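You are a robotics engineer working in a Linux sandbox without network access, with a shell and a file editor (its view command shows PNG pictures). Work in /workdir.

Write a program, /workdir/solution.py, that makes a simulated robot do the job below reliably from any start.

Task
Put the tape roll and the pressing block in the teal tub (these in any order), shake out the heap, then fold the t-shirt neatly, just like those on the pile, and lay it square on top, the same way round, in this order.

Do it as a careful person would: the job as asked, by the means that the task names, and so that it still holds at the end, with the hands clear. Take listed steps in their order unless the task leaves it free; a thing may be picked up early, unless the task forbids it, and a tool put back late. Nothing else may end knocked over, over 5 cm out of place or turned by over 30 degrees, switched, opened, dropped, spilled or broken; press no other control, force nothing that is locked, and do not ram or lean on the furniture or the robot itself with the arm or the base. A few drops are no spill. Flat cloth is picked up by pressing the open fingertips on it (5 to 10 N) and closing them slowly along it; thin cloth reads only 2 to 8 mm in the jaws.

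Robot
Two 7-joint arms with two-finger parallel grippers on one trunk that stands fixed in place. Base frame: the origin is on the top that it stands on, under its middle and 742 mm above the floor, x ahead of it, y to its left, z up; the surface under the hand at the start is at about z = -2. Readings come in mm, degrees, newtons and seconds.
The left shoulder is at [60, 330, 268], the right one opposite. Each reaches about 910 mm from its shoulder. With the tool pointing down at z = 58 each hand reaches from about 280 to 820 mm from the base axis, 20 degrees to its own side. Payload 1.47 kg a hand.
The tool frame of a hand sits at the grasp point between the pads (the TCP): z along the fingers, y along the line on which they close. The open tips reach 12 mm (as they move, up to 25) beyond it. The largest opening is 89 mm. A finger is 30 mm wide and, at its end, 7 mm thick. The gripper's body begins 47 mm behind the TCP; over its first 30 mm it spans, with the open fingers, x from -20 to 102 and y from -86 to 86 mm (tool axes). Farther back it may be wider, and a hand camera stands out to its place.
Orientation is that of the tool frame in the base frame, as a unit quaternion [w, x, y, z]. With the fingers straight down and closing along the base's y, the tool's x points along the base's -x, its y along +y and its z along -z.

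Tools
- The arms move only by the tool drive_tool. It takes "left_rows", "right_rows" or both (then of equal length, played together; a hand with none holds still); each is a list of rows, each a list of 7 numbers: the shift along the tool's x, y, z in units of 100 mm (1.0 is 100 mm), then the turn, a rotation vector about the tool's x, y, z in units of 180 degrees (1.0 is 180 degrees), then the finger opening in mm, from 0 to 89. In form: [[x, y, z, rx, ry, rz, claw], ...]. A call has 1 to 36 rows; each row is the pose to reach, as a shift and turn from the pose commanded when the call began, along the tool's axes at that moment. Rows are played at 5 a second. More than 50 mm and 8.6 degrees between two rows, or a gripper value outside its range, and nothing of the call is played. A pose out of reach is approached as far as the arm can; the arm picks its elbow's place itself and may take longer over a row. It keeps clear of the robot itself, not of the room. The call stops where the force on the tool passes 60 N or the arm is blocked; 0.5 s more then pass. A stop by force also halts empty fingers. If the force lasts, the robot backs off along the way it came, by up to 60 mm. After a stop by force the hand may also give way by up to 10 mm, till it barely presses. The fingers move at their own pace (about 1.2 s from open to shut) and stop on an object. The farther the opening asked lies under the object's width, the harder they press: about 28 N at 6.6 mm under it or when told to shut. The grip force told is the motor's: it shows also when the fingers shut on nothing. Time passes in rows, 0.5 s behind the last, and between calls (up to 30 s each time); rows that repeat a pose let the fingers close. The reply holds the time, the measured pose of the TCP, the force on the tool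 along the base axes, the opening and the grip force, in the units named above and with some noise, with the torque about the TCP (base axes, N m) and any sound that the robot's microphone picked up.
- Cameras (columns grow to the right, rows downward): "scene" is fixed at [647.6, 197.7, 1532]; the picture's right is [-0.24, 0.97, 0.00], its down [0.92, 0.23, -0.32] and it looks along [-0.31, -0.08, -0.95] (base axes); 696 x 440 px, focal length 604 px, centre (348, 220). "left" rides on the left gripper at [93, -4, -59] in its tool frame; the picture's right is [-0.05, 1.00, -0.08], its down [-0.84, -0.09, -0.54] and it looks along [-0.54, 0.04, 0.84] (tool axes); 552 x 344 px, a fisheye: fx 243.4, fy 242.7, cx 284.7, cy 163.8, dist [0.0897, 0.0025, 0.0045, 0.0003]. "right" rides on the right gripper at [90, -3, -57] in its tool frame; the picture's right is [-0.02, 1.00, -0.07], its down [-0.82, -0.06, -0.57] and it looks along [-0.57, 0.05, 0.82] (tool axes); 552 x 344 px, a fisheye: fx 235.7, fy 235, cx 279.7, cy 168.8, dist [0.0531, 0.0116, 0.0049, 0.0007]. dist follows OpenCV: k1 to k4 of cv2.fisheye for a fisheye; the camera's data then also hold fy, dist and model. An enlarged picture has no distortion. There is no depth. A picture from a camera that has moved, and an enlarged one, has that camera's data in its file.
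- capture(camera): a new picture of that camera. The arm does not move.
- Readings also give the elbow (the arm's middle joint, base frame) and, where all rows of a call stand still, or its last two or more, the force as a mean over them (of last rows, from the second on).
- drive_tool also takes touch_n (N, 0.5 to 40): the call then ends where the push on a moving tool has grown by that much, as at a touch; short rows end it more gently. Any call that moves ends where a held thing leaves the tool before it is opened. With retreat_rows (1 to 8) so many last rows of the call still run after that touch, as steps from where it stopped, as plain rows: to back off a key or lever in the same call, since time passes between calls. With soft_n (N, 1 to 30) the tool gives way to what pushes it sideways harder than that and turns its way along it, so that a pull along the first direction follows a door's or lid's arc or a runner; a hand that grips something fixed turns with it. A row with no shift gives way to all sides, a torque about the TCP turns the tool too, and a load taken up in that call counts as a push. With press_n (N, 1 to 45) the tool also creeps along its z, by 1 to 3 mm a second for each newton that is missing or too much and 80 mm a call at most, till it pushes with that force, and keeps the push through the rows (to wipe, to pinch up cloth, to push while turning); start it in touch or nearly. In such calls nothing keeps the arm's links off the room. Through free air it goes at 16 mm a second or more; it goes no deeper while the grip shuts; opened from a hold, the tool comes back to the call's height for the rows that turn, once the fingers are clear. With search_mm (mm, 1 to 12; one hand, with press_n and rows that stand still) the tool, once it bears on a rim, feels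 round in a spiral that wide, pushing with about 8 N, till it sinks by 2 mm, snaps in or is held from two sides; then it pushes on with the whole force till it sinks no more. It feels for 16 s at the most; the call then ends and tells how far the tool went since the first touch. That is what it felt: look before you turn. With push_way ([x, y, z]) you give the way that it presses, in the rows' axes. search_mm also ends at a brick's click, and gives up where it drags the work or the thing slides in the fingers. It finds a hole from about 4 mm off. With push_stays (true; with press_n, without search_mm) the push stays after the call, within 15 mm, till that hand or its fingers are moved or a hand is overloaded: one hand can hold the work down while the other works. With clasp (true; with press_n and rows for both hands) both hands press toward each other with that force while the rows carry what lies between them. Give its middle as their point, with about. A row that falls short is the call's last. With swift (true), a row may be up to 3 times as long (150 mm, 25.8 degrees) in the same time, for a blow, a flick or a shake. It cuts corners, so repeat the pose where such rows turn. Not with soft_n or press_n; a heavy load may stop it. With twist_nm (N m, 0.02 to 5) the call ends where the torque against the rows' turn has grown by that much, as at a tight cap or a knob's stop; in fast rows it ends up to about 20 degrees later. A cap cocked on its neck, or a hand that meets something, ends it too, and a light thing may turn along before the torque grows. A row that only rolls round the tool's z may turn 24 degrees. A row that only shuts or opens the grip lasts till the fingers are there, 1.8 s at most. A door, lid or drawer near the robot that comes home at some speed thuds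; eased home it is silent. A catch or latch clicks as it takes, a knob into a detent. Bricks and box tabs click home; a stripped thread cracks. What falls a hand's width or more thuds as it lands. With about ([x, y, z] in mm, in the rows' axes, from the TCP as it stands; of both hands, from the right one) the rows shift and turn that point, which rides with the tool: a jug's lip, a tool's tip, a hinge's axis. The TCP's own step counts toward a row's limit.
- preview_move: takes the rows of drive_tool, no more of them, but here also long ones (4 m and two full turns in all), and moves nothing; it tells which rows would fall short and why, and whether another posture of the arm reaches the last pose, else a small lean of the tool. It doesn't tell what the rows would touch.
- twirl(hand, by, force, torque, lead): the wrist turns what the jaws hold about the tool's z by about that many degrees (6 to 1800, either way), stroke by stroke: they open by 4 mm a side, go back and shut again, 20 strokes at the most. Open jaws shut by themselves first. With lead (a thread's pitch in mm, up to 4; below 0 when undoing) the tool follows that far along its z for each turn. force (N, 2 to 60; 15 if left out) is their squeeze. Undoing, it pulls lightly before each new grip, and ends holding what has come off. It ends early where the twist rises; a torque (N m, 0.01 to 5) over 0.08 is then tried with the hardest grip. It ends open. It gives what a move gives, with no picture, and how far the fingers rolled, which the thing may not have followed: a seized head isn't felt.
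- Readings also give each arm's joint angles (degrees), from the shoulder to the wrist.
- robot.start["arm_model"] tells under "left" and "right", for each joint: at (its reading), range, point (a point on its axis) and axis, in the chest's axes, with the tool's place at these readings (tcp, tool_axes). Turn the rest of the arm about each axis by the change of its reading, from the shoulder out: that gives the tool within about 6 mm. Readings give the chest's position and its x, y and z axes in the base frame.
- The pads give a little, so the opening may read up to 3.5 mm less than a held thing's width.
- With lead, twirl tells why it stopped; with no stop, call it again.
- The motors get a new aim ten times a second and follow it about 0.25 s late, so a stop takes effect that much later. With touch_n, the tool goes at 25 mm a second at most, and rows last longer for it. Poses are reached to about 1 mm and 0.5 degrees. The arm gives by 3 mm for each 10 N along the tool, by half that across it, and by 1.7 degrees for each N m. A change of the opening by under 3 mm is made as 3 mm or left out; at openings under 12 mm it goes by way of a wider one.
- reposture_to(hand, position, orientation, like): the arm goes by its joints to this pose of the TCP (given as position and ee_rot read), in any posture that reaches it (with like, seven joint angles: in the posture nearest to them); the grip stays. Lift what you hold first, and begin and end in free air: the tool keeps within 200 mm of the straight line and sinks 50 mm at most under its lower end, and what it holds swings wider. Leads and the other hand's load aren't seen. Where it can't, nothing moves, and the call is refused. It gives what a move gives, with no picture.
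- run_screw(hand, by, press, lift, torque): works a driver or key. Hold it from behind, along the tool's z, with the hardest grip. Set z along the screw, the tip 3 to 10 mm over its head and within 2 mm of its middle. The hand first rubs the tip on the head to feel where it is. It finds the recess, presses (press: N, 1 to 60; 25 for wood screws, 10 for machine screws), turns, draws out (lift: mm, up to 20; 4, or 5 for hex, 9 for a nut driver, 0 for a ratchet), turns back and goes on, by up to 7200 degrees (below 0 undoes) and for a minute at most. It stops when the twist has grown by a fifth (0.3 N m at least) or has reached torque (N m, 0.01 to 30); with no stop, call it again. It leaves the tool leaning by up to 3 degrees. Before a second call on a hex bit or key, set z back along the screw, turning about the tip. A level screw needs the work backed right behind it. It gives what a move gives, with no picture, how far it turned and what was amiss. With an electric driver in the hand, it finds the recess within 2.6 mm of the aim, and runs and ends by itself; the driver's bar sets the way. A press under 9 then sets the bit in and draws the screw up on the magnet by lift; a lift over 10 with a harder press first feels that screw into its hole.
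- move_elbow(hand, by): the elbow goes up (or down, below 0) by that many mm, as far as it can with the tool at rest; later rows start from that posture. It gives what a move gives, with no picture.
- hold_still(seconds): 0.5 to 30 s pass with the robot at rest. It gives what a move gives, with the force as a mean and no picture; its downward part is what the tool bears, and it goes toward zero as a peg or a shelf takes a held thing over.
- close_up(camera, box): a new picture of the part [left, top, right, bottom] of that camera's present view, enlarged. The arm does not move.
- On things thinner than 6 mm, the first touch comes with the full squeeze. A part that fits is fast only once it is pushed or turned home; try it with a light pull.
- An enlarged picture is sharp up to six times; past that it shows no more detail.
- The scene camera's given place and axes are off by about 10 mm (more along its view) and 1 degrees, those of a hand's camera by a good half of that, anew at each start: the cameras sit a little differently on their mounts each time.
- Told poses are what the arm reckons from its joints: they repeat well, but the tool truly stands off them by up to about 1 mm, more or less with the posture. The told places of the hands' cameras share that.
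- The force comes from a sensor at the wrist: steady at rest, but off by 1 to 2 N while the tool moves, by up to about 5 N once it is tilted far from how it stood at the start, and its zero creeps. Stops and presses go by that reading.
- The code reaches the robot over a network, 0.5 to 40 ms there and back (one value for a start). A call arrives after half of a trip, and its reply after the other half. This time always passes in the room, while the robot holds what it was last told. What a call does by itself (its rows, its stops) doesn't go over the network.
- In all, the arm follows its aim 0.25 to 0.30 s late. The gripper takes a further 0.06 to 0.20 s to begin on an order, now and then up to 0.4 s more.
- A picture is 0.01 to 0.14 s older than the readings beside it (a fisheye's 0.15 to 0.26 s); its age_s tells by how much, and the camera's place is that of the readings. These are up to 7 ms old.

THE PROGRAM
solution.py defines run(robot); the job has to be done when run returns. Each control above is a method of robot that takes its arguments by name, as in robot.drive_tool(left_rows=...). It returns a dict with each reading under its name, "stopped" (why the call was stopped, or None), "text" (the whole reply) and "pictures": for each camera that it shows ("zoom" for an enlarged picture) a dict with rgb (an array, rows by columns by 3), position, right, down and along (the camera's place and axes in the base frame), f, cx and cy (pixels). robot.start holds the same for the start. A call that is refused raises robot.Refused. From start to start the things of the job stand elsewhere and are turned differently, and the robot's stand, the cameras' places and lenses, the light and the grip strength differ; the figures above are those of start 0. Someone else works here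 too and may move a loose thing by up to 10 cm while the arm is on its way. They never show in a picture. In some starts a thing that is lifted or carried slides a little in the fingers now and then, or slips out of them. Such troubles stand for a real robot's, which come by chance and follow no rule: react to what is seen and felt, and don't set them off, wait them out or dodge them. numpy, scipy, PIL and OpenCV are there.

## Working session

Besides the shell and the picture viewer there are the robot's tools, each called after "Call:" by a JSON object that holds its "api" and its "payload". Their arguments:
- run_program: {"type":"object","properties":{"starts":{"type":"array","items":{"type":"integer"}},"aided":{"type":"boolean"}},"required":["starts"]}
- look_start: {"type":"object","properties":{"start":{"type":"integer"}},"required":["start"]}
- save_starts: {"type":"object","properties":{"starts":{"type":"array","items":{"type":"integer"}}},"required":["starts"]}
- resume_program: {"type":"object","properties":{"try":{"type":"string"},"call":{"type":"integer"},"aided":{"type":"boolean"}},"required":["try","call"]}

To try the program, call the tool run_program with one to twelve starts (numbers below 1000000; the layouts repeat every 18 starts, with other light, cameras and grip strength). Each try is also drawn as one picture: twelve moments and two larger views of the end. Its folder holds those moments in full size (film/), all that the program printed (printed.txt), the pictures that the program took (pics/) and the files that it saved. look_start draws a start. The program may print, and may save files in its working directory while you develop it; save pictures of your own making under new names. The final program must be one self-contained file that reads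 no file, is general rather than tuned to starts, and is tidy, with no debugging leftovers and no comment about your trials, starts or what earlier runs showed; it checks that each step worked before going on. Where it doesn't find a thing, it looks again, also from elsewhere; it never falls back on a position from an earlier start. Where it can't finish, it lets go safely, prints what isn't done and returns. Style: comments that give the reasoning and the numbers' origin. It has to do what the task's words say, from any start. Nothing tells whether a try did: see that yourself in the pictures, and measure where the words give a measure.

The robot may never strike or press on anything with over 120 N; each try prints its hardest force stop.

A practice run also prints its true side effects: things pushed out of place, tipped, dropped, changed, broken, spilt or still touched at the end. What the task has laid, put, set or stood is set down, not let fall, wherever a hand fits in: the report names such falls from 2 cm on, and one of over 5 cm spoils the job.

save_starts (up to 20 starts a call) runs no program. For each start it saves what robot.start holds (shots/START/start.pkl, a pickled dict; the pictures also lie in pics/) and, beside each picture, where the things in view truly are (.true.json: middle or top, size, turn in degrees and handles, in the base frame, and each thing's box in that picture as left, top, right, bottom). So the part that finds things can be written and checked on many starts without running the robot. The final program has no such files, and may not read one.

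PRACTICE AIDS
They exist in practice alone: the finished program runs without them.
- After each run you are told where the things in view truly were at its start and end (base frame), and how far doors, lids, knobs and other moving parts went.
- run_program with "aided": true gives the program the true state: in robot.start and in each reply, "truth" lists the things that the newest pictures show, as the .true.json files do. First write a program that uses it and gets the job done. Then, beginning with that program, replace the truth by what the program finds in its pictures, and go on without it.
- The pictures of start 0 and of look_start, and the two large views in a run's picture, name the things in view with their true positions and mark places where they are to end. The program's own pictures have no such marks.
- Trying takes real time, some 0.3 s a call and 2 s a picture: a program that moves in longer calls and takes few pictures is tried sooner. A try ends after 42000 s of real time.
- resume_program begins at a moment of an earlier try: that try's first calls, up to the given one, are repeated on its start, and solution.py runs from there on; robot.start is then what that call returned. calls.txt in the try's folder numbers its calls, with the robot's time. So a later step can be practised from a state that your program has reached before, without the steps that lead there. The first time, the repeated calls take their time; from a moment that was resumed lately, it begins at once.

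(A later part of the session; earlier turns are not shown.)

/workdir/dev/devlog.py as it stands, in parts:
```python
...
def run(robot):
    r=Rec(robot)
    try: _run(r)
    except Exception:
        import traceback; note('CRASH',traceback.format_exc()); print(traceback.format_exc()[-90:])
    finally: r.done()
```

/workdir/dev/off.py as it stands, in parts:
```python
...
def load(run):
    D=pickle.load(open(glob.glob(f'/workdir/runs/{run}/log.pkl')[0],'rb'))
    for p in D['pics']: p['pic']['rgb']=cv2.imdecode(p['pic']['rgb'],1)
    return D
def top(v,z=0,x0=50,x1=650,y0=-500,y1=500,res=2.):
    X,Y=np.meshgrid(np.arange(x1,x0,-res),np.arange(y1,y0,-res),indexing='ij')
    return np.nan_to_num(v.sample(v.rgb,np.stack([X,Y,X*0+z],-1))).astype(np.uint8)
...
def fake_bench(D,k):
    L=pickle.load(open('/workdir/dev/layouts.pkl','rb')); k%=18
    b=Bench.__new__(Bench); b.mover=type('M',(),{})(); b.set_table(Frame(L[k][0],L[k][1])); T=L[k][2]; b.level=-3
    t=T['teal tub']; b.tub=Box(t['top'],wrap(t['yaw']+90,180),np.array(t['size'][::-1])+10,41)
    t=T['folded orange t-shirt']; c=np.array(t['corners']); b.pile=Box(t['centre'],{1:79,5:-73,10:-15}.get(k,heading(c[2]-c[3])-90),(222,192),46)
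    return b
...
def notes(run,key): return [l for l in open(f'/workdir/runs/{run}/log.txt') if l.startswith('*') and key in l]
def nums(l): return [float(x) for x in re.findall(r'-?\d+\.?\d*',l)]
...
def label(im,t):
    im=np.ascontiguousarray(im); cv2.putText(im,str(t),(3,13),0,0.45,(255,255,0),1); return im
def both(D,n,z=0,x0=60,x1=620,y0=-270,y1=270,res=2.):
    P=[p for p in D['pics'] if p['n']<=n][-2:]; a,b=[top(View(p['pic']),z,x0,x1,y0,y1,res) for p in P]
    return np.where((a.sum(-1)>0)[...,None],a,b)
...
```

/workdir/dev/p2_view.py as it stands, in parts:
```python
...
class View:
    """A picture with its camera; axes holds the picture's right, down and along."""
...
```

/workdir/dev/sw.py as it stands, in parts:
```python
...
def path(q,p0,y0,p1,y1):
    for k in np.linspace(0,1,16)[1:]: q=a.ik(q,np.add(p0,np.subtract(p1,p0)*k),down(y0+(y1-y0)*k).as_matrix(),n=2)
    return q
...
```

```bash
cd /workdir/dev; cat p7_open.py; for s in 19 21 23 25 28 29 30 32 33 34 35 38; do echo "== $s"; grep '^\*' ../runs/014_start$s/log.txt | grep -E 'var|STAGE|TROUBLE|NOWAY|swivel' | cut -c1-200; done
```

```text
# ---------------------------------------------------------------- shaking out

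class Opener:
    """Turns the heap into a shirt that lies flat on its front."""

    def __init__(self, bench, handler):
        self.bench, self.mover, self.handler = bench, bench.mover, handler
        sides = (bench.table.to_own(bench.pile.corners(15))[:, 1].min(),
                 bench.table.to_own(bench.tub.corners())[:, 1].max())
        # On the front edge, halfway between the pile's board and the tub.
        self.gap = Frame(bench.table.to_base([0, np.mean(sides)]), bench.table.angle)
        self.gap_width = sides[0] - sides[1]
        self.place = self.choose_place()
        note('gap', self.gap.origin, np.array(sides), 'place', self.place.origin, self.place.angle)  #dev

    def choose_place(self):
        """Where the flat shirt, and the fingers that fold it, have most room."""
        bench, outline, best = self.bench, shirt_outline(), (-np.inf, None)
        body = np.clip(outline, [0, -HEM / 2], [LENGTH, HEM / 2])
        fingers = [[0, 160], [0, -160], [50, 160], [50, -160], [315, 190], [315, -190]]
        shoulders = np.array([arm.points[0][:2] for arm in self.mover.arms.values()])
        for x, y, angle in product(range(110, 260, 10), range(-120, 60, 10), range(-16, 13, 4)):
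            place = Frame([x, y], angle)
            cloth, trunk, spots = (place.to_base(points) for points in (outline, body, fingers))
            room = [5 - bench.table.to_own(cloth)[:, 0].max(), -place.to_own([0, 0])[0] - 115,
                    np.linalg.norm(spots[:, None] - shoulders, axis=2).min() - 155]
            for box, air in ((bench.board, 0), (bench.tub, 15)):
                room += [box.distance(trunk).min() - air, box.distance(spots).min() - air - 10,
                         box.distance(cloth).min() / 2 + 10]
            score = -np.exp(-np.array(room) / 15).sum() - 0.03 * abs(angle)
            if score > best[0]:
                best = (score, place)
        return best[1]

    def pick_up(self, cloth):
        """Pinch what sticks out of the heap most; there it is only a few layers thick."""
        bench, points, choices = self.bench, cloth.points, []
        room = np.minimum.reduce([bench.pile.distance(points) - 55, bench.tub.distance(points) - 45,
                                  points[:, 0] - 150, -bench.table.to_own(points)[:, 0] - 15])
        scores = np.linalg.norm(points - points.mean(0), axis=1) + 2 * np.minimum(room, 0)
        for rank in range(3):
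            spot = cloth.corner(scores)
            choices += [(25 * rank - 0.02 * SIDE[h] * spot[0][1], {h: spot}) for h in HANDS]
            scores = scores - 100 * (np.linalg.norm(points - spot[0], axis=1) < 60)
        self.handler.pinch(choices, HEAP)
        return next(iter(self.handler.yaw))

    def draw_onto_table(self, waypoint, watchers, nearest):
        """Draw the hands in, to x = nearest, and then up, until the shirt's far end lies on the table."""
        for _ in range(7):
            cloth = Cloth(self.bench, [self.bench.look(h) for h in watchers])
            overhang = self.gap.to_own(cloth.points)[:, 0].max() + 20
            if overhang < 0:
                return cloth
            back = np.clip(min(xy[0] for xy, _, _ in waypoint.values()) - nearest, 0, 15 + 1.5 * overhang)
            waypoint = {h: (xy - back * self.gap.axes[0], height + 15 + 1.5 * overhang - back, turn)
                        for h, (xy, height, turn) in waypoint.items()}
            self.handler.carry(waypoint)
        raise Trouble("the shirt still hangs over the table's edge")

    def take_lowest(self, holder, height):
        """Shake the shirt out from one hand; the other takes what hung lowest.

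        Drawn in over the table's edge, the shirt stays taut, with that point at its end.
        """
        bench, handler, picker, side = self.bench, self.handler, OTHER[holder], SIDE[holder]
        handler.yaw[holder] = side * 230
        middle = self.gap.to_base([-200, side * 20])
        handler.carry({holder: ((self.mover.tips(holder)[:2] + middle) / 2, 220, 0)}, {holder: (middle, 520, 0)})
        self.mover.take_posture(holder, self.mover.state[holder])
        handler.shake()
        inner = {holder: (self.gap.to_base([-290, 20 + side * 50]), height, 0)}
        handler.carry({holder: (self.gap.to_base([55, 0]), 420, 0)}, {holder: (self.gap.to_base([45, 0]), 220, 0)},
                      inner)
        self.mover.reach({picker: bench.over(picker, self.gap.to_base([-70, -side * 90]), 200, -side * 260, 55)})
        self.draw_onto_table(inner, [picker], 180)
        # As the holder comes down, the cloth lets it make room for the other hand.
        tips = self.mover.tips(holder)
        slack = 0.6 * (tips[2] - bench.level - 40)
        refuge = np.array([170, side * 110]) - tips[:2]
        handler.carry({holder: (tips[:2] + unit(refuge) * min(slack, np.linalg.norm(refuge)), 40, 0)})
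        cloth, apex = Cloth(bench, [bench.look(picker)]), tips[:2] - 400 * self.gap.axes[0]
        handler.pinch([(0, {picker: cloth.corner(np.linalg.norm(cloth.points - apex, axis=1))})], TAIL)

    def let_go(self, hand, goal):
        del self.handler.yaw[hand]
        self.mover.go({hand: to(grip=55)})
        goal[6] = 55
        self.mover.reach({hand: goal})

    def show_lower_edge(self):
        """Stretch and shake the shirt between both hands, and lay what hangs lowest on the table."""
        handler, gap = self.handler, self.gap
        handler.yaw = {h: SIDE[h] * 260 for h in HANDS}
        tips = {h: self.mover.tips(h) for h in HANDS}
        # The hands swing round each other, as they may stand one behind the other.
        halfway = Frame((tips["left"] + tips["right"]) / 2,
                        gap.angle + wrap(heading(tips["left"] - tips["right"]) - 90 - gap.angle) / 2)
        span = max(handler.span(), 260)
        handler.carry(abreast(halfway, 30, 260, span - 20), abreast(gap, -130, 370, span))
        span = handler.stretch()
        handler.shake()
        last = abreast(gap, -240, 160, min(span - 30, 410))
        handler.carry(abreast(gap, 30, 340, span - 20), abreast(gap, 10, 260, span - 20), last, step=40)
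        return self.draw_onto_table(last, HANDS, 240)

    def shake_out(self, cloth):
        """From any heap to a shirt whose hem lies flat at the front.

        Two hand-overs to the lowest point end at a hem corner and the opposite
        sleeve.  Between them the free sleeve hangs lowest, nearer to the hem's
        hand, and once that hand has taken it, the hem hangs level.
        """
        bench, handler, gap = self.bench, self.handler, self.gap
        first = self.pick_up(cloth)
        self.take_lowest(first, 140)
        self.let_go(first, bench.aside(first)[first])
        self.take_lowest(OTHER[first], 250)
        for attempt in range(4):
            cloth = self.show_lower_edge()
            if cloth.hem() or attempt == 3:
                break
            tip, _ = cloth.corner(gap.to_own(cloth.points)[:, 0])
            hand = "left" if gap.to_own(tip)[1] > 0 else "right"
            note('lowest', tip, gap.to_own(tip))  #dev
            handler.carry(abreast(gap, -270, self.mover.tips(hand)[2] - 70, 280))
            self.let_go(hand, bench.over(hand, tip + [0, SIDE[hand] * 70], 220))
            cloth = Cloth(bench, [bench.look(hand)])
            handler.pinch([(0, {hand: cloth.corner(gap.to_own(cloth.points)[:, 0])})], TAIL)
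        near = max(-330, 170 - gap.origin[0])
        handler.carry(abreast(gap, near + 20, 90, 270), abreast(gap, near, 35, min(270, self.gap_width - 90)), step=35)
        handler.release(-gap.axes[0])

    def take_hem(self, hem, frame, path):
        """Pinch both hem corners; returns the waypoints for a path (ahead, height) along a frame."""
        edge, length = hem
        # If the hem lies lengthways, the left hand takes its near end: turn_over counts on that.
        across = edge.axes[1] * np.sign(edge.axes[1] @ towards(self.gap.angle + 125))
        spots = {h: (edge.origin + SIDE[h] * (length / 2 - 16) * across, -edge.axes[0]) for h in HANDS}
        turn = wrap(frame.angle + 90 - heading(across))
        return self.handler.pinch([(0, spots)], EDGE, lambda held: [abreast(frame, *point, length - 28, turn) for point in path])

    def lay_flat(self, hem):
        """Shake the shirt by its hem and draw it in over the table's edge, which smooths it."""
        edge = -self.bench.table.to_own(self.place.origin)[0] / (self.place.axes[0] @ self.gap.axes[0])
        out = min(edge, LENGTH + 30) + 65
        up, *down = self.take_hem(hem, self.place, [(280, 440), (out, 410), (out, 240), (out - 170, 120),
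                                                    (EDGE.bite + 50, 60), (EDGE.bite, 8)])
        self.handler.carry(up)
        self.handler.shake()
        self.handler.carry(*down, step=38)
        self.handler.release(-self.place.axes[0], EDGE.bite)

    def turn_over(self, hem):
        """Lay the hem lengthways, so that the hands can swap corners: that turns the shirt over."""
        across = Frame(self.gap.to_base([-190, 0]), self.gap.angle - 90)
        end = max(-130, 70 - self.gap_width / 2)
        self.handler.carry(*self.take_hem(hem, across, [(30, 440), (end + 210, 400), (end + 150, 130),
                                                        (end + 50, 35), (end, 8)]), step=38)
        self.handler.release(-across.axes[0], EDGE.bite)

    def open_out(self):
        """Look and act until the shirt lies face down at its place; returns its frame and width."""
        by_hem = 4      # steps by the hem since the last shaking out; so the heap is shaken first
        for _ in range(12):
            try:
                cloth = Cloth(self.bench, self.bench.overview())
                hem, spread = cloth.hem(), cloth.spread()
                note('STAGE', by_hem, hem and (hem[0].origin.round(), round(hem[0].angle), round(hem[1])), bool(spread), cloth.shows_print)  #dev
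                placed = spread and abs(wrap(spread[0].angle - self.place.angle)) < 15 \
                    and np.linalg.norm(spread[0].origin - self.place.origin) < 45
                by_hem += 1
                if placed and not cloth.shows_print:
                    return spread
                if hem is None or by_hem > 4:
                    by_hem = 0
                    self.shake_out(cloth)
                elif placed:
                    self.turn_over(hem)
                else:
                    self.lay_flat(hem)
            except Trouble as trouble:
                print("Trying again to open out the shirt:", trouble)
                note('TROUBLE', trouble)  #dev
                self.put_down()
        raise Trouble("the shirt does not come to lie flat")

    def put_down(self):
        """Lower whatever cloth is still held onto the middle of the table, and let go."""
        handler, mover = self.handler, self.mover
        holding = [h for h in HANDS if mover.state[h][6] == 0 and mover.width(h) >= 1]
        handler.yaw = {h: mover.state[h][3] for h in holding[:1]}
        idle = [h for h in HANDS if h not in handler.yaw]
        mover.go({**{h: to(grip=min(mover.width(h) + 25, OPEN)) for h in idle}, "rows": 3})
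        mover.go_home(idle)
        for hand in list(handler.yaw):
            mover.travel(self.bench.aside(OTHER[hand]))
            middle = self.gap.to_base([-200, 0])
            handler.yaw[hand] = mover.nearest_yaw(hand, middle, handler.yaw[hand])
            handler.carry({hand: (middle, 480, 0)}, {hand: (middle, 70, 0)})
            handler.release(self.gap.axes[0])


== 19
* #0 var {'side_sweep': 28, 'overlap': 0, 'cross_sweep': 26, 'packet_bite': 50, 'scoop': 0, 'packet_sweep': 35, 'beyond': 0}
* #101 STAGE 4 None False False
* #176 STAGE 0 (array([503., -63.]), 178, 305) False False
* #191 STAGE 1 (array([150.,   5.]), -15, 306) True False
* #207 STAGE first 89.3 [79.4, 6.1, 5.8]
* #220 STAGE strip [79.8, 4.1, 5.9] [-97.7, 6.6, 2.6] 422.4 [177.5, 174.9]
* #237 STAGE packet [210.6, -10.2] -18.0 [87.7, 3.2, 2.2] [-87.6, 2.3, 1.8] 207.6
* #237 NOWAY arms too close at [array([377.,  83., 271., 271.]), array([ 369.,  -24.,  270., -259.])] back wall too close at [array([351., 364., 271., 339.]), array([ 462.,  315.,  267., -191.])]
* #237 NOWAY arms too close at [array([360., 151., 271., 297.]), array([ 402.,   52.,  269., -243.])] back wall too close at [array([350., 339., 271., 335.]), array([ 457.,  283.,  267., -205.])]
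* #237 NOWAY arms too close at [array([367., -88.,  81., 169.]), array([238., -63.,  81., -11.])] back wall too close at [array([338., 371., 271.,  28.]), array([ 468.,  334.,  267., -191.])] the righ
* #237 plan swivel 38.8
* #249 STAGE packet [208.3, -51.2] 4.9 [87.7, 4.2, 1.2] [-87.4, 2.1, 2.2] 204.4
* #249 NOWAY arms too close at [array([357., 160., 267., 301.]), array([ 407.,   63.,  266., -239.])] back wall too close at [array([349., 338., 267., 336.]), array([ 458.,  282.,  264., -204.])]
== 21
* #0 var {'side_sweep': 42, 'overlap': 10, 'cross_sweep': 26, 'packet_bite': 50, 'scoop': 9, 'packet_sweep': 35, 'beyond': 0}
* #102 STAGE 4 None False False
* #165 STAGE 0 (array([ 554., -107.]), 176, 312) False False
* #180 STAGE 1 (array([130., -12.]), -18, 303) True False
* #196 STAGE first 88.8 [82.0, 2.5, 1.3]
* #209 STAGE strip [81.8, 19.3, 1.9] [-94.3, 24.8, 2.2] 436.7 [176.1, 170.1]
== 23
* #0 var {'side_sweep': 28, 'overlap': 0, 'cross_sweep': 26, 'packet_bite': 50, 'scoop': 0, 'packet_sweep': 15, 'beyond': 0}
* #83 STAGE 4 None False False
* #150 STAGE 0 (array([ 513., -121.]), 171, 309) False False
* #165 STAGE 1 (array([122., -10.]), -16, 306) True False
* #181 STAGE first 88.5 [88.5, -35.4, 4.4]
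* #194 STAGE strip [79.5, 18.3, 5.8] [-106.4, 51.3, 5.4] 430.5 [186.0, 150.4]
* #211 STAGE packet [235.3, -36.5] -12.8 [91.6, 1.5, 2.7] [-92.7, -3.2, 1.3] 206.4
* #211 plan swivel 0.0
* #222 STAGE stacked
== 25
* #0 var {'side_sweep': 42, 'overlap': 10, 'cross_sweep': 26, 'packet_bite': 40, 'scoop': 0, 'packet_sweep': 35, 'beyond': 20}
* #83 STAGE 4 None False False
* #155 STAGE 0 (array([501., -59.]), 187, 303) False False
* #170 STAGE 1 (array([120., -20.]), -9, 311) True True
* #183 STAGE 2 (array([360.,  72.]), -90, 312) False False
* #198 STAGE 3 (array([119., -21.]), -8, 308) True False
* #214 STAGE first 89.4 [89.7, -7.6, 3.2]
* #227 STAGE strip [90.8, -6.6, 2.8] [-85.1, 5.2, 2.6] 435.3 [175.9, 163.1]
* #244 STAGE packet [232.4, -37.9] -7.3 [85.7, -1.3, 3.1] [-87.7, -2.4, 1.8] 203.4
* #244 plan swivel 0.0
* #255 STAGE stacked
== 28
* #0 var {'side_sweep': 42, 'overlap': 10, 'cross_sweep': 40, 'packet_bite': 40, 'scoop': 16, 'packet_sweep': 15, 'beyond': 20}
* #83 STAGE 4 None False False
* #145 STAGE 0 (array([428., -95.]), 174, 308) False False
* #160 STAGE 1 (array([112., -41.]), -8, 312) True False
* #176 STAGE first 89.0 [62.6, 7.2, 8.2]
* #189 STAGE strip [77.0, 16.8, 9.3] [-71.3, 10.1, 7.2] 392.8 [148.3, 154.8]
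* #209 STAGE packet [206.2, -54.4] 4.1 [93.9, -1.5, 4.0] [-79.5, 3.3, 16.5] 190.3
* #209 plan swivel -11.4
* #221 STAGE packet [205.7, -50.1] 1.1 [93.6, -6.6, 4.4] [-80.3, -1.0, 16.3] 192.2
* #236 STAGE stacked
== 29
* #0 var {'side_sweep': 42, 'overlap': 0, 'cross_sweep': 40, 'packet_bite': 50, 'scoop': 16, 'packet_sweep': 15, 'beyond': 20}
* #83 STAGE 4 None False False
* #147 STAGE 0 (array([455., -97.]), 181, 318) False False
* #162 STAGE 1 (array([108., -12.]), -16, 316) True True
* #175 STAGE 2 (array([353.,  46.]), 263, 312) False False
* #190 STAGE 3 (array([108., -10.]), -16, 308) True False
* #206 STAGE first 89.4 [75.9, -3.2, 1.9]
* #219 STAGE strip [71.5, 17.4, 2.2] [-100.8, 27.7, 3.1] 442.0 [172.3, 160.9]
* #236 STAGE packet [225.8, -36.6] -13.0 [85.6, 2.2, 0.7] [-86.4, -7.7, 2.3] 217.2
* #236 plan swivel 0.0
* #247 STAGE stacked
== 30
* #0 var {'side_sweep': 42, 'overlap': 0, 'cross_sweep': 40, 'packet_bite': 40, 'scoop': 16, 'packet_sweep': 35, 'beyond': 20}
* #83 STAGE 4 None False False
* #148 STAGE 0 (array([523., -38.]), 186, 308) False False
* #163 STAGE 1 (array([151.,  -9.]), -1, 309) True True
* #177 STAGE 2 (array([400., 107.]), -87, 312) False False
* #192 STAGE 3 (array([142.,  -8.]), -2, 309) True False
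* #208 STAGE first 88.0 [91.2, -19.0, 2.6]
* #221 STAGE strip [87.9, -13.1, 2.0] [-92.8, 2.1, 0.9] 436.4 [180.7, 164.2]
* #238 STAGE packet [208.1, -12.0] -1.6 [88.5, -1.0, 3.2] [-85.0, -15.3, 4.2] 206.6
* #238 plan swivel 0.0
* #249 STAGE stacked
== 32
* #0 var {'side_sweep': 28, 'overlap': 10, 'cross_sweep': 40, 'packet_bite': 50, 'scoop': 16, 'packet_sweep': 35, 'beyond': 0}
* #83 STAGE 4 None False False
* #147 STAGE 0 (array([440., -79.]), 185, 315) False False
* #162 STAGE 1 (array([111., -10.]), -3, 314) True True
* #175 STAGE 2 (array([315.,  81.]), 268, 308) False True
* #190 STAGE 3 (array([103., -12.]), -3, 306) True False
* #206 STAGE first 89.0 [86.5, 4.1, 2.7]
* #219 STAGE strip [83.4, 30.6, 1.6] [-97.0, 27.3, 1.8] 419.0 [180.4, 183.8]
* #236 STAGE packet [220.2, -14.1] 2.8 [92.1, 7.9, 2.0] [-85.6, -28.7, 1.6] 199.4
* #236 plan swivel 0.0
* #247 STAGE stacked
== 33
* #0 var {'side_sweep': 42, 'overlap': 0, 'cross_sweep': 26, 'packet_bite': 50, 'scoop': 0, 'packet_sweep': 35, 'beyond': 0}
* #104 STAGE 4 None False False
* #193 STAGE 0 (array([531.,  54.]), 191, 301) False False
* #208 STAGE 1 (array([139., -14.]), 9, 318) True False
* #224 STAGE first 90.5 [92.3, -5.1, 1.2]
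* #237 STAGE strip [91.2, -2.8, 1.2] [-92.0, 4.6, 2.2] 436.1 [183.2, 175.2]
* #257 STAGE packet [233.5, -1.1] 9.2 [92.2, 9.4, 2.6] [-93.5, 4.5, 2.7] 211.0
* #257 plan swivel 0.0
* #271 STAGE stacked
== 34
* #0 var {'side_sweep': 28, 'overlap': 10, 'cross_sweep': 26, 'packet_bite': 40, 'scoop': 16, 'packet_sweep': 15, 'beyond': 0}
* #83 STAGE 4 None False False
* #154 STAGE 0 (array([461., -17.]), 188, 309) False False
* #169 STAGE 1 (array([111.,  -0.]), 1, 308) True True
* #183 STAGE 2 (array([337., 144.]), -85, 304) False False
* #198 STAGE 3 (array([104.,  -8.]), 1, 302) True False
* #214 STAGE first 88.5 [83.0, 3.2, 1.2]
* #227 STAGE strip [81.0, 27.4, 2.2] [-89.9, 4.0, 2.4] 431.5 [170.9, 196.2]
* #244 STAGE packet [217.1, 7.7] 4.3 [94.8, 3.7, 1.7] [-90.6, -8.0, 7.0] 208.2
* #244 plan swivel 0.0
* #255 STAGE stacked
== 35
* #0 var {'side_sweep': 28, 'overlap': 10, 'cross_sweep': 26, 'packet_bite': 40, 'scoop': 16, 'packet_sweep': 35, 'beyond': 20}
* #106 STAGE 4 None False False
* #191 STAGE 0 None False False
== 38
* #0 var {'side_sweep': 28, 'overlap': 10, 'cross_sweep': 40, 'packet_bite': 40, 'scoop': 16, 'packet_sweep': 35, 'beyond': 0}
* #101 STAGE 4 None False True
* #166 STAGE 0 (array([463.,  18.]), 191, 307) False False
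* #181 STAGE 1 (array([112.,  -7.]), 5, 298) True True
* #194 STAGE 2 (array([303., 151.]), -89, 300) False True
* #209 STAGE 3 (array([114., -10.]), 6, 304) True False
* #225 STAGE first 88.7 [89.0, -7.5, 1.8]
* #238 STAGE strip [86.4, -1.8, 2.3] [-93.4, 5.3, 5.4] 410.7 [179.8, 172.5]
* #255 STAGE packet [217.3, 1.3] -1.3 [85.5, 12.7, 2.2] [-88.6, -5.5, 2.1] 198.2
* #255 plan swivel 0.0
* #266 STAGE stacked
```

```bash
cd /workdir/dev; cat > v14.py <<'E'
from off import *
def row(run):
    D=load(run); ims=[]
    st=notes(run,'STAGE')
    ns=[int(nums(l)[0]) for l in st]
    flat=[int(nums(l)[0]) for l in st if 'True False' in l]
    keys=[('flat',flat[-1] if flat else None)]+[(k,int(nums(notes(run,'STAGE '+k)[0])[0]) if notes(run,'STAGE '+k) else None) for k in ('first','strip','packet')]
    for k,n in keys:
        ims.append(label(both(D,n,5,60,620,-270,270,2.) if n else np.zeros((280,270,3),np.uint8),run[-2:]+' '+k))
    if notes(run,'stacked'):
        o=nums(notes(run,' pile ')[-1])[1:3]
        for p in D['pics'][-2:]:
            ims.append(label(top(View(p['pic']),65,o[0]-140,o[0]+140,o[1]-135,o[1]+135,1.)[:280,:270],'end'))
    else: ims+= [np.zeros((280,270,3),np.uint8)]*2
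    return np.hstack(ims)
runs=[f'{sys.argv[1]}_start{s}' for s in sys.argv[3:]]
cv2.imwrite(sys.argv[2],np.vstack([row(r) for r in runs])[...,::-1])
E
python3 v14.py 014 /tmp/a.png 23 25 28 29; python3 v14.py 014 /tmp/b.png 30 32 33 34;  python3 v14.py 014 /tmp/c.png 38 19 21
```

```text
(no output)
```

View /tmp/a.png

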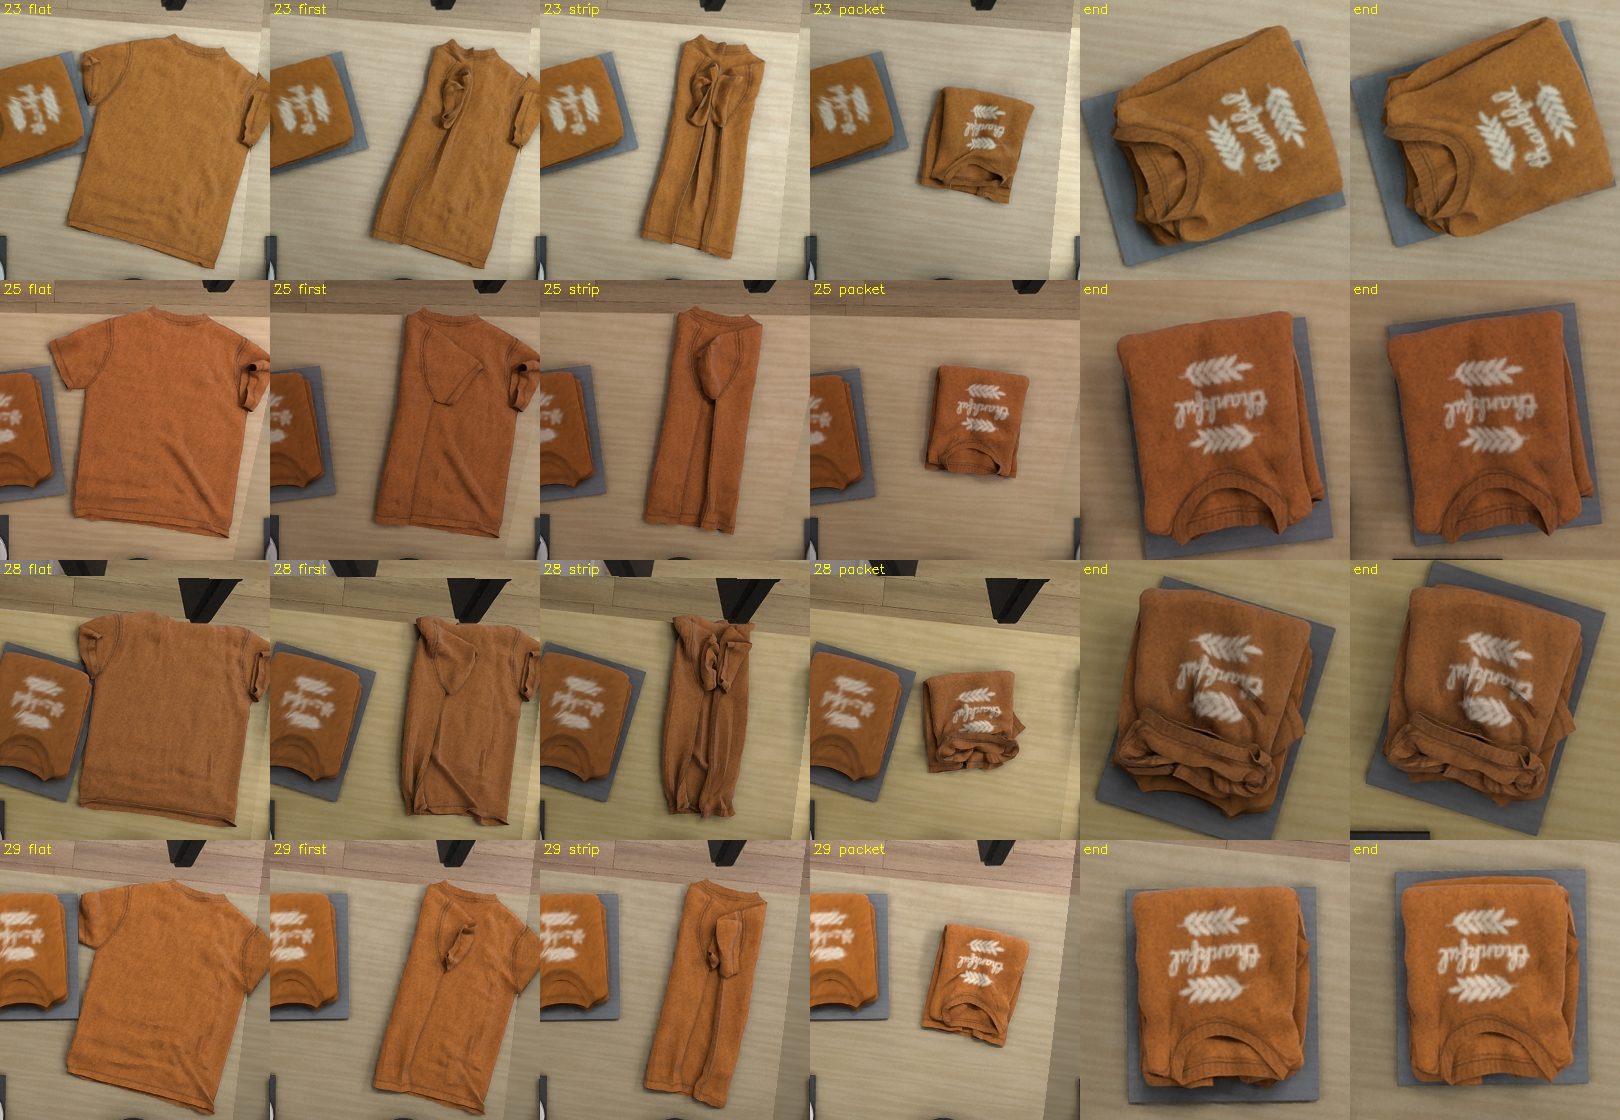

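View /tmp/b.png

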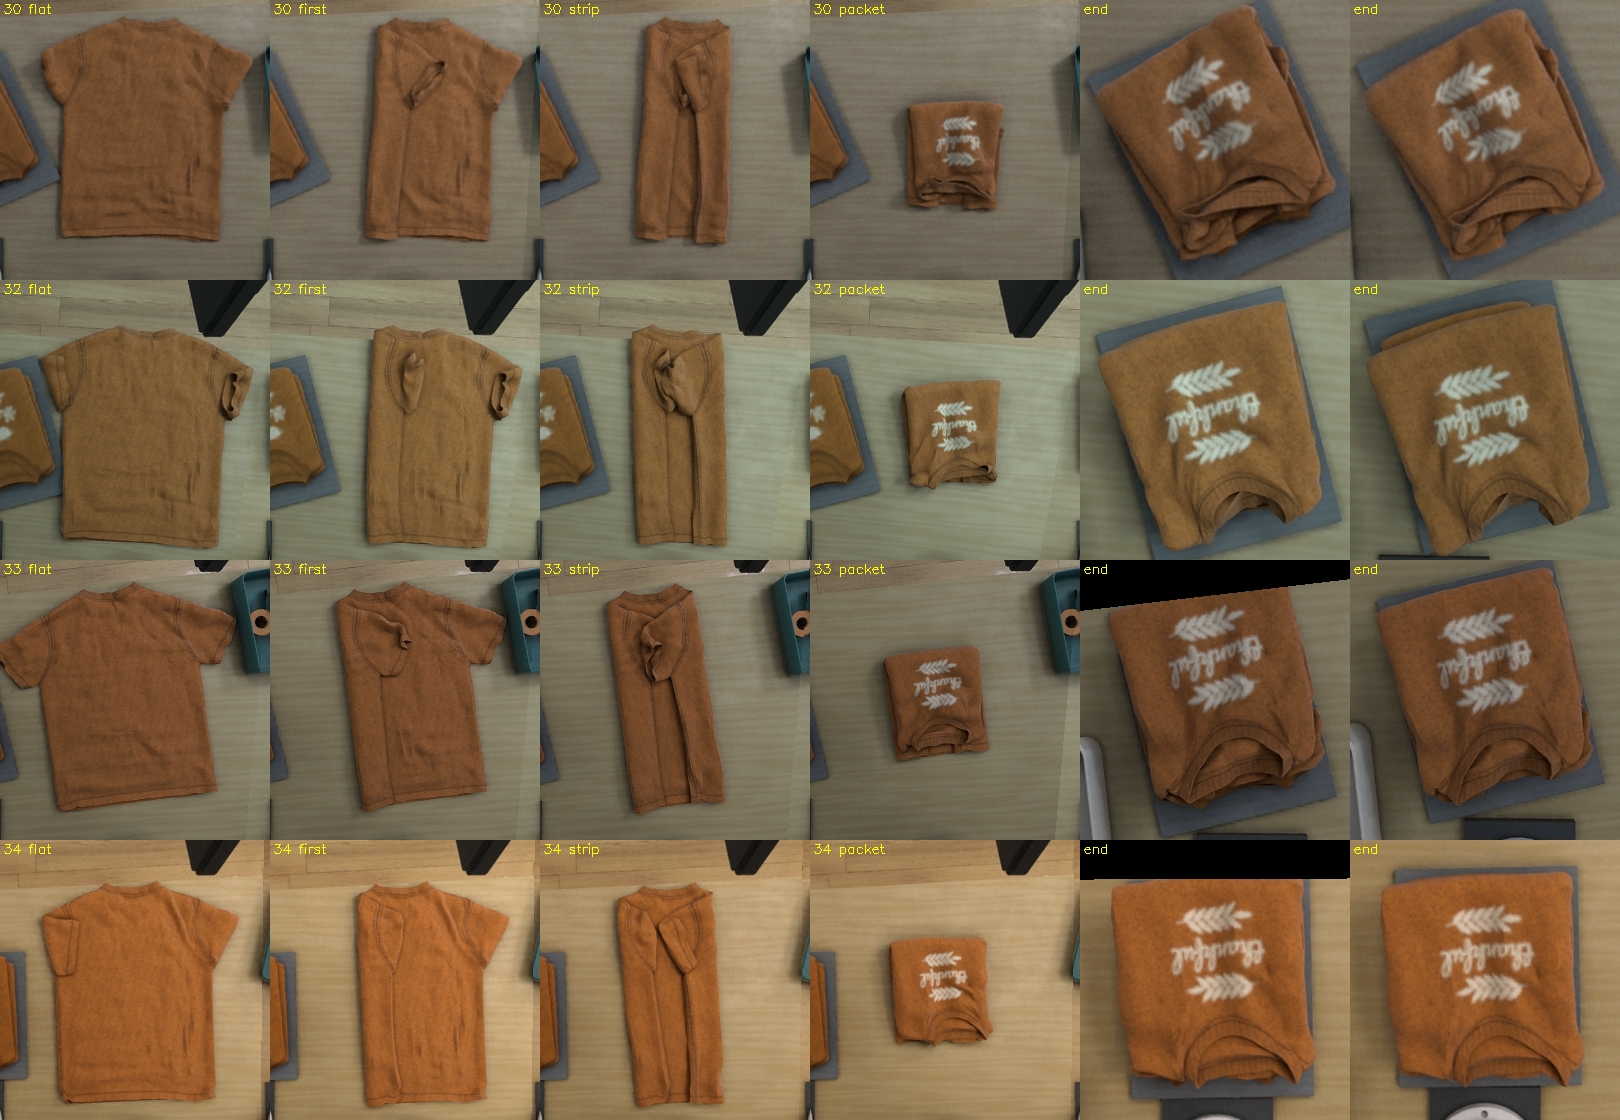

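View /tmp/c.png

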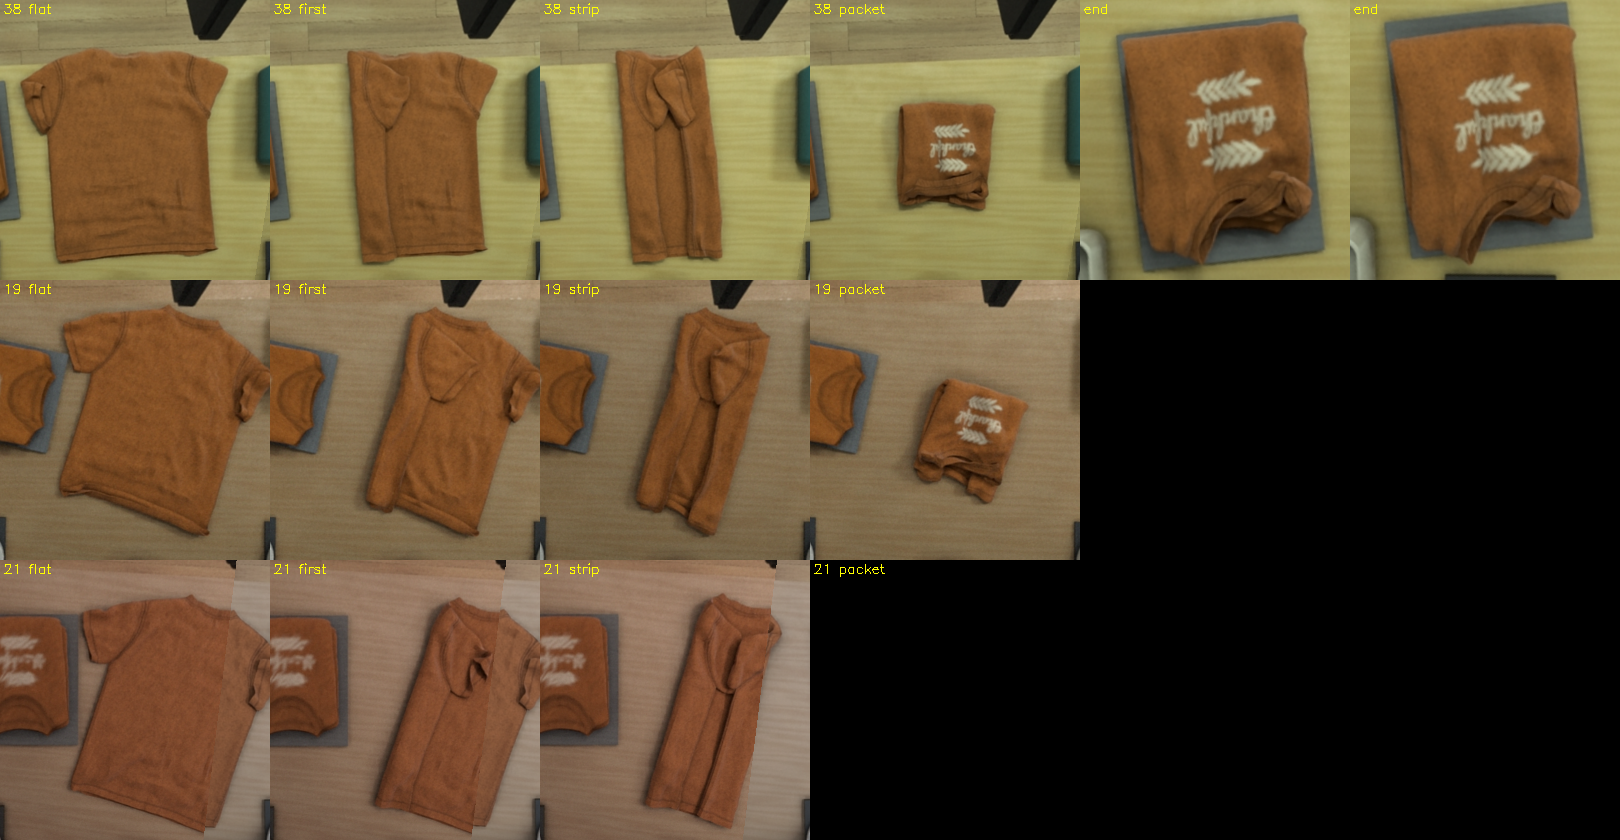

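```bash
cd /workdir/runs; awk '/\* #165 STAGE/,/STAGE strip/' 014_start23/log.txt | grep -v option | cut -c1-215; echo; awk '/STAGE strip/,0' 014_start21/log.txt | grep -v option | cut -c1-215 | head -30
```

```text
* #165 STAGE 1 (array([122., -10.]), -16, 306) True False
  #166 324.6|3838 drive<travel l[403,150,430]F0,0,0 w88.8 r[403,-149,429]F0,0,0 w88.3   T 80,-159,5 166,139,7 505,92,13 433,-254,0 n534,-128,-4 o0.94 h16
* #168 cloth 141388 20
* #168 plan 43 {'left': 164, 'right': -196} 
  #169 326.6|3841 drive<reach l[435,190,254]F0,0,0 w88.8 r[435,-190,254]F0,0,0 w88.3   T 80,-159,5 166,139,7 505,92,13 433,-254,0 n534,-128,-4 o0.94 h16
  #170 330.5|3845 take_posture<pinch l[435,190,254]F0,0,0 w88.8 r[435,-190,254]F0,0,0 w88.3   T 80,-159,5 166,139,7 505,92,13 433,-254,0 n534,-128,-4 o0.94 h16
  #171 335.1|3849 take_posture<pinch l[435,190,254]F0,0,0 w88.8 r[435,-190,254]F0,0,0 w88.3   T 80,-159,5 166,139,7 505,92,13 433,-254,0 n534,-128,-4 o0.94 h16
  #172 337.8|3860 drive<pinch l[187,127,28]F0,0,0 w36.4 r[476,69,26]F-1,1,0 w35.5   T 80,-159,5 166,139,7 504,91,10 433,-254,0 n534,-128,-4 o0.94 h15
  #173 339.9|3946 drive<pinch l[183,110,21]F1,2,6 w4.0 r[473,55,22]F0,3,6 w4.0   T 80,-159,5 167,117,10 496,58,8 433,-254,0 n533,-127,-4 o0.9 h20
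* #173 pinch {'left': 4.0, 'right': 4.0}
  #174 342.1|4025 drive<carry l[156,24,29]F0,0,2 w3.6 r[432,-82,28]F-1,1,3 w4.0   T 80,-159,5 140,31,17 456,-74,17 433,-254,0 n533,-128,-4 o0.71 h28
  #175 344.5|4099 drive<release l[144,-15,79]F0,0,0 w27.6 r[421,-121,76]F0,0,0 w28.1   T 80,-159,5 130,9,11 451,-97,20 432,-254,0 n530,-137,4 o0.67 h29
  #176 347.4|4107 drive<reach l[436,190,253]F0,0,0 w27.6 r[435,-191,253]F0,0,0 w28.1   T 80,-159,5 130,9,11 451,-97,20 432,-254,0 n530,-137,4 o0.67 h29
  #177 351.3|4111 take_posture<travel l[436,190,254]F0,0,0 w27.6 r[435,-190,252]F0,0,0 w28.1   T 80,-159,5 130,9,11 451,-97,20 432,-254,0 n530,-137,4 o0.67 h29
  #178 355.9|4115 take_posture<travel l[436,190,254]F0,0,0 w27.6 r[435,-190,253]F0,0,0 w28.1   T 80,-159,5 130,9,11 451,-97,20 432,-254,0 n530,-137,4 o0.67 h29
  #179 357.5|4116 drive<reach l[403,150,430]F0,0,0 w88.8 r[402,-150,430]F0,0,0 w88.3   T 80,-159,5 130,9,11 451,-97,20 432,-254,0 n530,-137,4 o0.67 h29
* #181 cloth 99236 8
* #181 STAGE first 88.5 [88.5, -35.4, 4.4]
* #181 plan 19 {'left': 164, 'right': -196} 
  #182 359.5|4120 drive<reach l[435,190,255]F0,0,0 w88.8 r[435,-190,254]F0,1,0 w88.3   T 80,-159,5 130,9,11 451,-97,20 432,-254,0 n530,-137,4 o0.67 h29
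  #183 363.5|4124 take_posture<pinch l[435,190,254]F0,0,0 w88.8 r[435,-190,254]F0,1,0 w88.3   T 80,-159,5 130,9,11 451,-97,20 432,-254,0 n530,-137,4 o0.67 h29
  #184 368.1|4129 take_posture<pinch l[436,190,254]F0,0,0 w88.8 r[436,-190,253]F-1,0,0 w88.3   T 80,-159,5 130,9,11 451,-97,20 432,-254,0 n530,-137,4 o0.67 h29
  #185 371.9|4145 drive<pinch l[102,-159,27]F0,0,0 w36.0 r[384,-263,27]F0,0,0 w35.5   T 80,-160,5 130,9,11 451,-97,20 433,-253,0 n530,-137,4 o0.67 h29
  #186 374.2|4228 drive<pinch l[107,-144,21]F0,-2,5 w3.1 r[391,-246,23]F0,-1,7 w3.6   T 84,-138,-2 131,9,11 451,-97,20 435,-248,3 n530,-137,4 o0.64 h29
* #186 pinch {'left': 3.1, 'right': 3.6}
  #187 377.2|4347 drive<carry l[126,-70,32]F0,0,0 w3.1 r[420,-129,32]F-1,0,0 w3.6   T 103,-64,10 131,10,11 453,-89,22 462,-134,10 n529,-139,3 o0.5 h34
  #188 380.2|4441 drive<release l[136,-32,82]F0,0,0 w27.1 r[430,-90,82]F0,0,0 w27.6   T 113,-63,5 131,8,11 461,-51,22 473,-98,11 n540,-98,3 o0.49 h34
  #189 383.2|4445 drive<reach l[435,190,253]F0,0,0 w27.1 r[435,-190,254]F0,0,0 w27.6   T 113,-63,5 131,8,11 461,-51,22 473,-98,11 n540,-98,3 o0.49 h34
  #190 387.1|4449 take_posture<travel l[436,190,254]F0,0,0 w27.1 r[435,-189,254]F0,0,0 w27.6   T 113,-63,5 131,8,11 461,-51,22 473,-98,11 n540,-98,3 o0.49 h34
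  #191 391.7|4453 take_posture<travel l[436,190,254]F0,0,0 w27.1 r[435,-190,254]F0,0,0 w27.6   T 113,-63,5 131,8,11 461,-51,22 473,-98,11 n540,-98,3 o0.49 h34
  #192 393.4|4455 drive<reach l[403,150,430]F0,0,0 w88.8 r[403,-150,429]F0,0,0 w88.8   T 113,-63,5 131,8,11 461,-51,22 473,-98,11 n540,-98,3 o0.49 h34
* #194 cloth 71676 8
* #194 STAGE strip [79.5, 18.3, 5.8] [-106.4, 51.3, 5.4] 430.5 [186.0, 150.4]

* #209 STAGE strip [81.8, 19.3, 1.9] [-94.3, 24.8, 2.2] 436.7 [176.1, 170.1]
* #209 plan 2 {'left': 254, 'right': -286} 
  #210 421.3|4366 drive<reach l[455,190,255]F-1,0,0 w88.5 r[456,-190,254]F0,0,1 w88.5   T 130,-35,-1 139,7,8 437,-118,7 457,-144,3 n538,-135,-7 o0.5 h26
  #211 427.0|4370 take_posture<pinch l[456,190,254]F0,1,0 w88.5 r[455,-190,254]F0,0,1 w88.5   T 130,-35,-1 139,7,8 437,-118,7 457,-144,3 n538,-135,-7 o0.5 h26
  #212 433.3|4375 take_posture<pinch l[456,190,254]F-1,0,0 w88.5 r[456,-190,254]F0,-1,0 w88.5   T 130,-35,-1 139,7,8 437,-118,7 457,-144,3 n538,-135,-7 o0.5 h26
  #213 435.9|4388 drive<pinch l[538,-64,29]F-1,1,0 w50.3 r[501,-198,29]F0,0,0 w49.5   T 130,-35,-1 139,7,8 437,-118,8 457,-145,1 n538,-135,-7 o0.51 h22
  #214 438.9|4514 drive<pinch l[517,-59,21]F0,1,8 w6.6 r[479,-190,23]F1,-1,5 w2.7   T 131,-36,-1 139,6,8 438,-120,8 458,-146,2 n516,-130,1 o0.48 h21
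* #214 pinch {'left': 6.6, 'right': 2.7}
  #215 444.3|4722 drive<carry l[292,8,32]F1,0,3 w5.1 r[252,-127,32]F0,0,1 w0.0   T 233,-31,-1 246,13,7 348,-91,4 339,-75,30 n327,-26,11 o0.26 h59
* #215 CRASH Traceback (most recent call last):
  File "solution.py", line 1723, in run
    try: _run(r)
         ~~~~^^^
  File "solution.py", line 1684, in run
    Folder(b,hd).fold_and_stack(*op.open_out())
    ~~~~~~~~~~~~~~~~~~~~~~~~~~~^^^^^^^^^^^^^^^^
  File "solution.py", line 1673, in fold_and_stack
    self.stack(self.fold_across(*self.fold_sides(frame, width, self.bench.pile.size[1] - 6)).angle)
               ~~~~~~~~~~~~~~~~^^^^^^^^^^^^^^^^^^^^^^^^^^^^^^^^^^^^^^^^^^^^^^^^^^^^^^^^^^^^^
  File "solution.py", line 1611, in fold_across
    self.handler.carry(*self.handler.pinch([(0, spots)], SHOULDER, route), step=25)
    ~~~~~~~~~~~~~~~~~~^^^^^^^^^^^^^^^^^^^^^^^^^^^^^^^^^^^^^^^^^^^^^^^^^^^^^^^^^^^^^
  File "solution.py", line 1100, in carry
    self.check_grip()
    ~~~~~~~~~~~~~~~^^
  File "solution.py", line 1104, in check_grip
    raise Trouble("there is no cloth in the jaws")
<run_path>.Trouble: there is no cloth in the jaws
```

```bash
cd /workdir/dev; cat > /tmp/t.py <<'E'
import sys; sys.path.insert(0,'/workdir/dev')
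from off import *
for s in (23,25,28,29,30,32,33,34,38):
    run=f'014_start{s}'; D=load(run); tr=D['calls'][-1][3]['truth']
    sh=[t for t in tr if t['name']=='orange t-shirt'][0]; fs=[t for t in tr if t['name'].startswith('folded')]
    if s==25: print(sh,fs)
    print(s,notes(run,' pile ')[-1].strip(),[l.split('pinch')[1].strip().replace("'left'",'l').replace("'right'",'r') for l in notes(run,' pinch {')][-5:],'top',sh['top_z'],[t['top_z'] for t in fs])
E
python3 /tmp/t.py; grep -E '^\*' ../runs/014_start35/log.txt | grep -v -E 'option|cloth' | tail -32 | cut -c1-160
```

```text
23 * #205 pile [391.2, 229.3] -72.6 [219.0, 182.0] ['{l: 3.6, r: 3.1}', '{l: 4.0, r: 4.0}', '{l: 3.1, r: 3.6}', '{l: 4.8, r: 4.3}', '{l: 7.6, r: 7.9}'] top 79.0 [42.0, 22.0]
{'name': 'orange t-shirt', 'centre': [320.0, 278.0, 56.0], 'corners': [[424.0, 209.0, 58.0], [395.0, 381.0, 68.0], [205.0, 354.0, 61.0], [234.0, 177.0, 47.0]], 'top_z': 80.0, 'own_corners': [[224.0, 235.0, 57.0], [212.0, 290.0, 57.0], [310.0, 218.0, 67.0], [340.0, 207.0, 59.0]], 'lies_open': 0.26, 'neck': [210.0, 268.0, 55.0]} [{'name': 'folded orange t-shirt', 'centre': [305.0, 280.0, 34.0], 'corners': [[428.0, 230.0, 35.0], [408.0, 367.0, 35.0], [203.0, 359.0, 24.0], [231.0, 175.0, 25.0]], 'top_z': 46.0}, {'name': 'folded orange t-shirt', 'centre': [300.0, 273.0, 15.0], 'corners': [[420.0, 217.0, 18.0], [406.0, 356.0, 17.0], [203.0, 357.0, 21.0], [222.0, 172.0, 23.0]], 'top_z': 25.0}]
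25 * #238 pile [306.7, 279.3] 8.6 [221.0, 184.0] ['{l: 2.7, r: 3.6}', '{l: 3.1, r: 2.7}', '{l: 2.7, r: 3.6}', '{l: 4.8, r: 4.0}', '{l: 5.2, r: 6.1}'] top 80.0 [46.0, 25.0]
28 * #203 pile [307.6, 201.7] -15.0 [219.0, 184.0] ['{l: 4.4, r: 4.0}', '{l: 4.8, r: 4.4}', '{l: 4.4, r: 4.8}', '{l: 5.9, r: 5.9}', '{l: 8.4, r: 7.3}'] top 85.0 [43.0, 22.0]
29 * #230 pile [389.6, 233.6] 2.4 [222.4, 185.4] ['{l: 3.6, r: 3.2}', '{l: 3.6, r: 4.8}', '{l: 3.6, r: 4.0}', '{l: 4.4, r: 3.2}', '{l: 9.1, r: 9.7}'] top 82.0 [43.0, 23.0]
30 * #232 pile [346.8, 318.5] 25.6 [220.0, 183.0] ['{l: 3.6, r: 5.2}', '{l: 2.7, r: 4.4}', '{l: 4.8, r: 4.0}', '{l: 6.3, r: 6.7}', '{l: 7.6, r: 7.6}'] top 92.0 [45.0, 25.0]
32 * #230 pile [312.9, 276.1] 16.9 [220.0, 183.0] ['{l: 3.2, r: 4.0}', '{r: 2.9, l: 5.0}', '{l: 2.9, r: 4.3}', '{l: 6.5, r: 5.0}', '{l: 6.1, r: 8.6}'] top 81.0 [44.0, 24.0]
33 * #251 pile [297.2, 370.4] 15.3 [223.8, 187.7] ['{l: 3.6, r: 3.9}', '{r: 2.4, l: 4.8}', '{l: 3.3, r: 4.5}', '{l: 5.1, r: 6.0}', '{l: 7.2, r: 7.2}'] top 82.0 [41.0, 20.0]
34 * #238 pile [276.5, 330.6] 2.9 [220.0, 183.0] ['{l: 3.6, r: 4.0}', '{r: 3.2, l: 4.0}', '{l: 4.0, r: 4.0}', '{l: 6.0, r: 5.6}', '{l: 5.2, r: 8.0}'] top 77.0 [43.0, 23.0]
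38 * #249 pile [317.9, 350.4] 9.0 [219.0, 183.0] ['{l: 3.6, r: 3.6}', '{r: 3.2, l: 4.4}', '{l: 3.6, r: 4.8}', '{l: 5.6, r: 4.4}', '{l: 8.0, r: 8.0}'] top 83.0 [43.0, 23.0]
* #145 lowest [510.3, -165.6] [-84.0, -89.7]
* #149 plan 2 {'right': -284} 
* #151 pinch {'right': 2.9}
* #153 stretch 416.8 1.1
* #154 stretch 428.6 1.9
* #158 lowest [542.1, -201.8] [-52.0, -125.7]
* #162 plan 2 {'right': -293} 
* #164 pinch {'right': 3.9}
* #166 stretch 433.8 1.1
* #167 stretch 449.5 2.0
* #171 lowest [478.3, -171.5] [-116.0, -95.7]
* #175 plan 1 {'right': -277} 
* #177 pinch {'right': 2.9}
* #179 stretch 409.5 2.4
* #191 STAGE 0 None False False
* #191 plan -1 {'left': 221} 
* #196 pinch {'left': 4.7}
* #210 plan 0 {'right': -255} 
* #212 pinch {'right': 3.1}
* #222 plan 1 {'left': 264} 
* #224 pinch {'left': 4.7}
* #226 stretch 417.6 1.5
* #227 stretch 431.2 2.7
* #231 lowest [567.4, 84.1] [-28.0, 160.3]
* #235 plan 2 {'left': 287} 
* #237 pinch {'left': 2.9}
* #239 stretch 508.9 2.2
* #246 lowest [562.1, -199.9] [-32.0, -123.7]
* #250 plan 2 {'right': -292} 
* #252 pinch {'right': 3.1}
* #254 stretch 479.2 2.6
* #256 CRASH Traceback (most recent call last):
```

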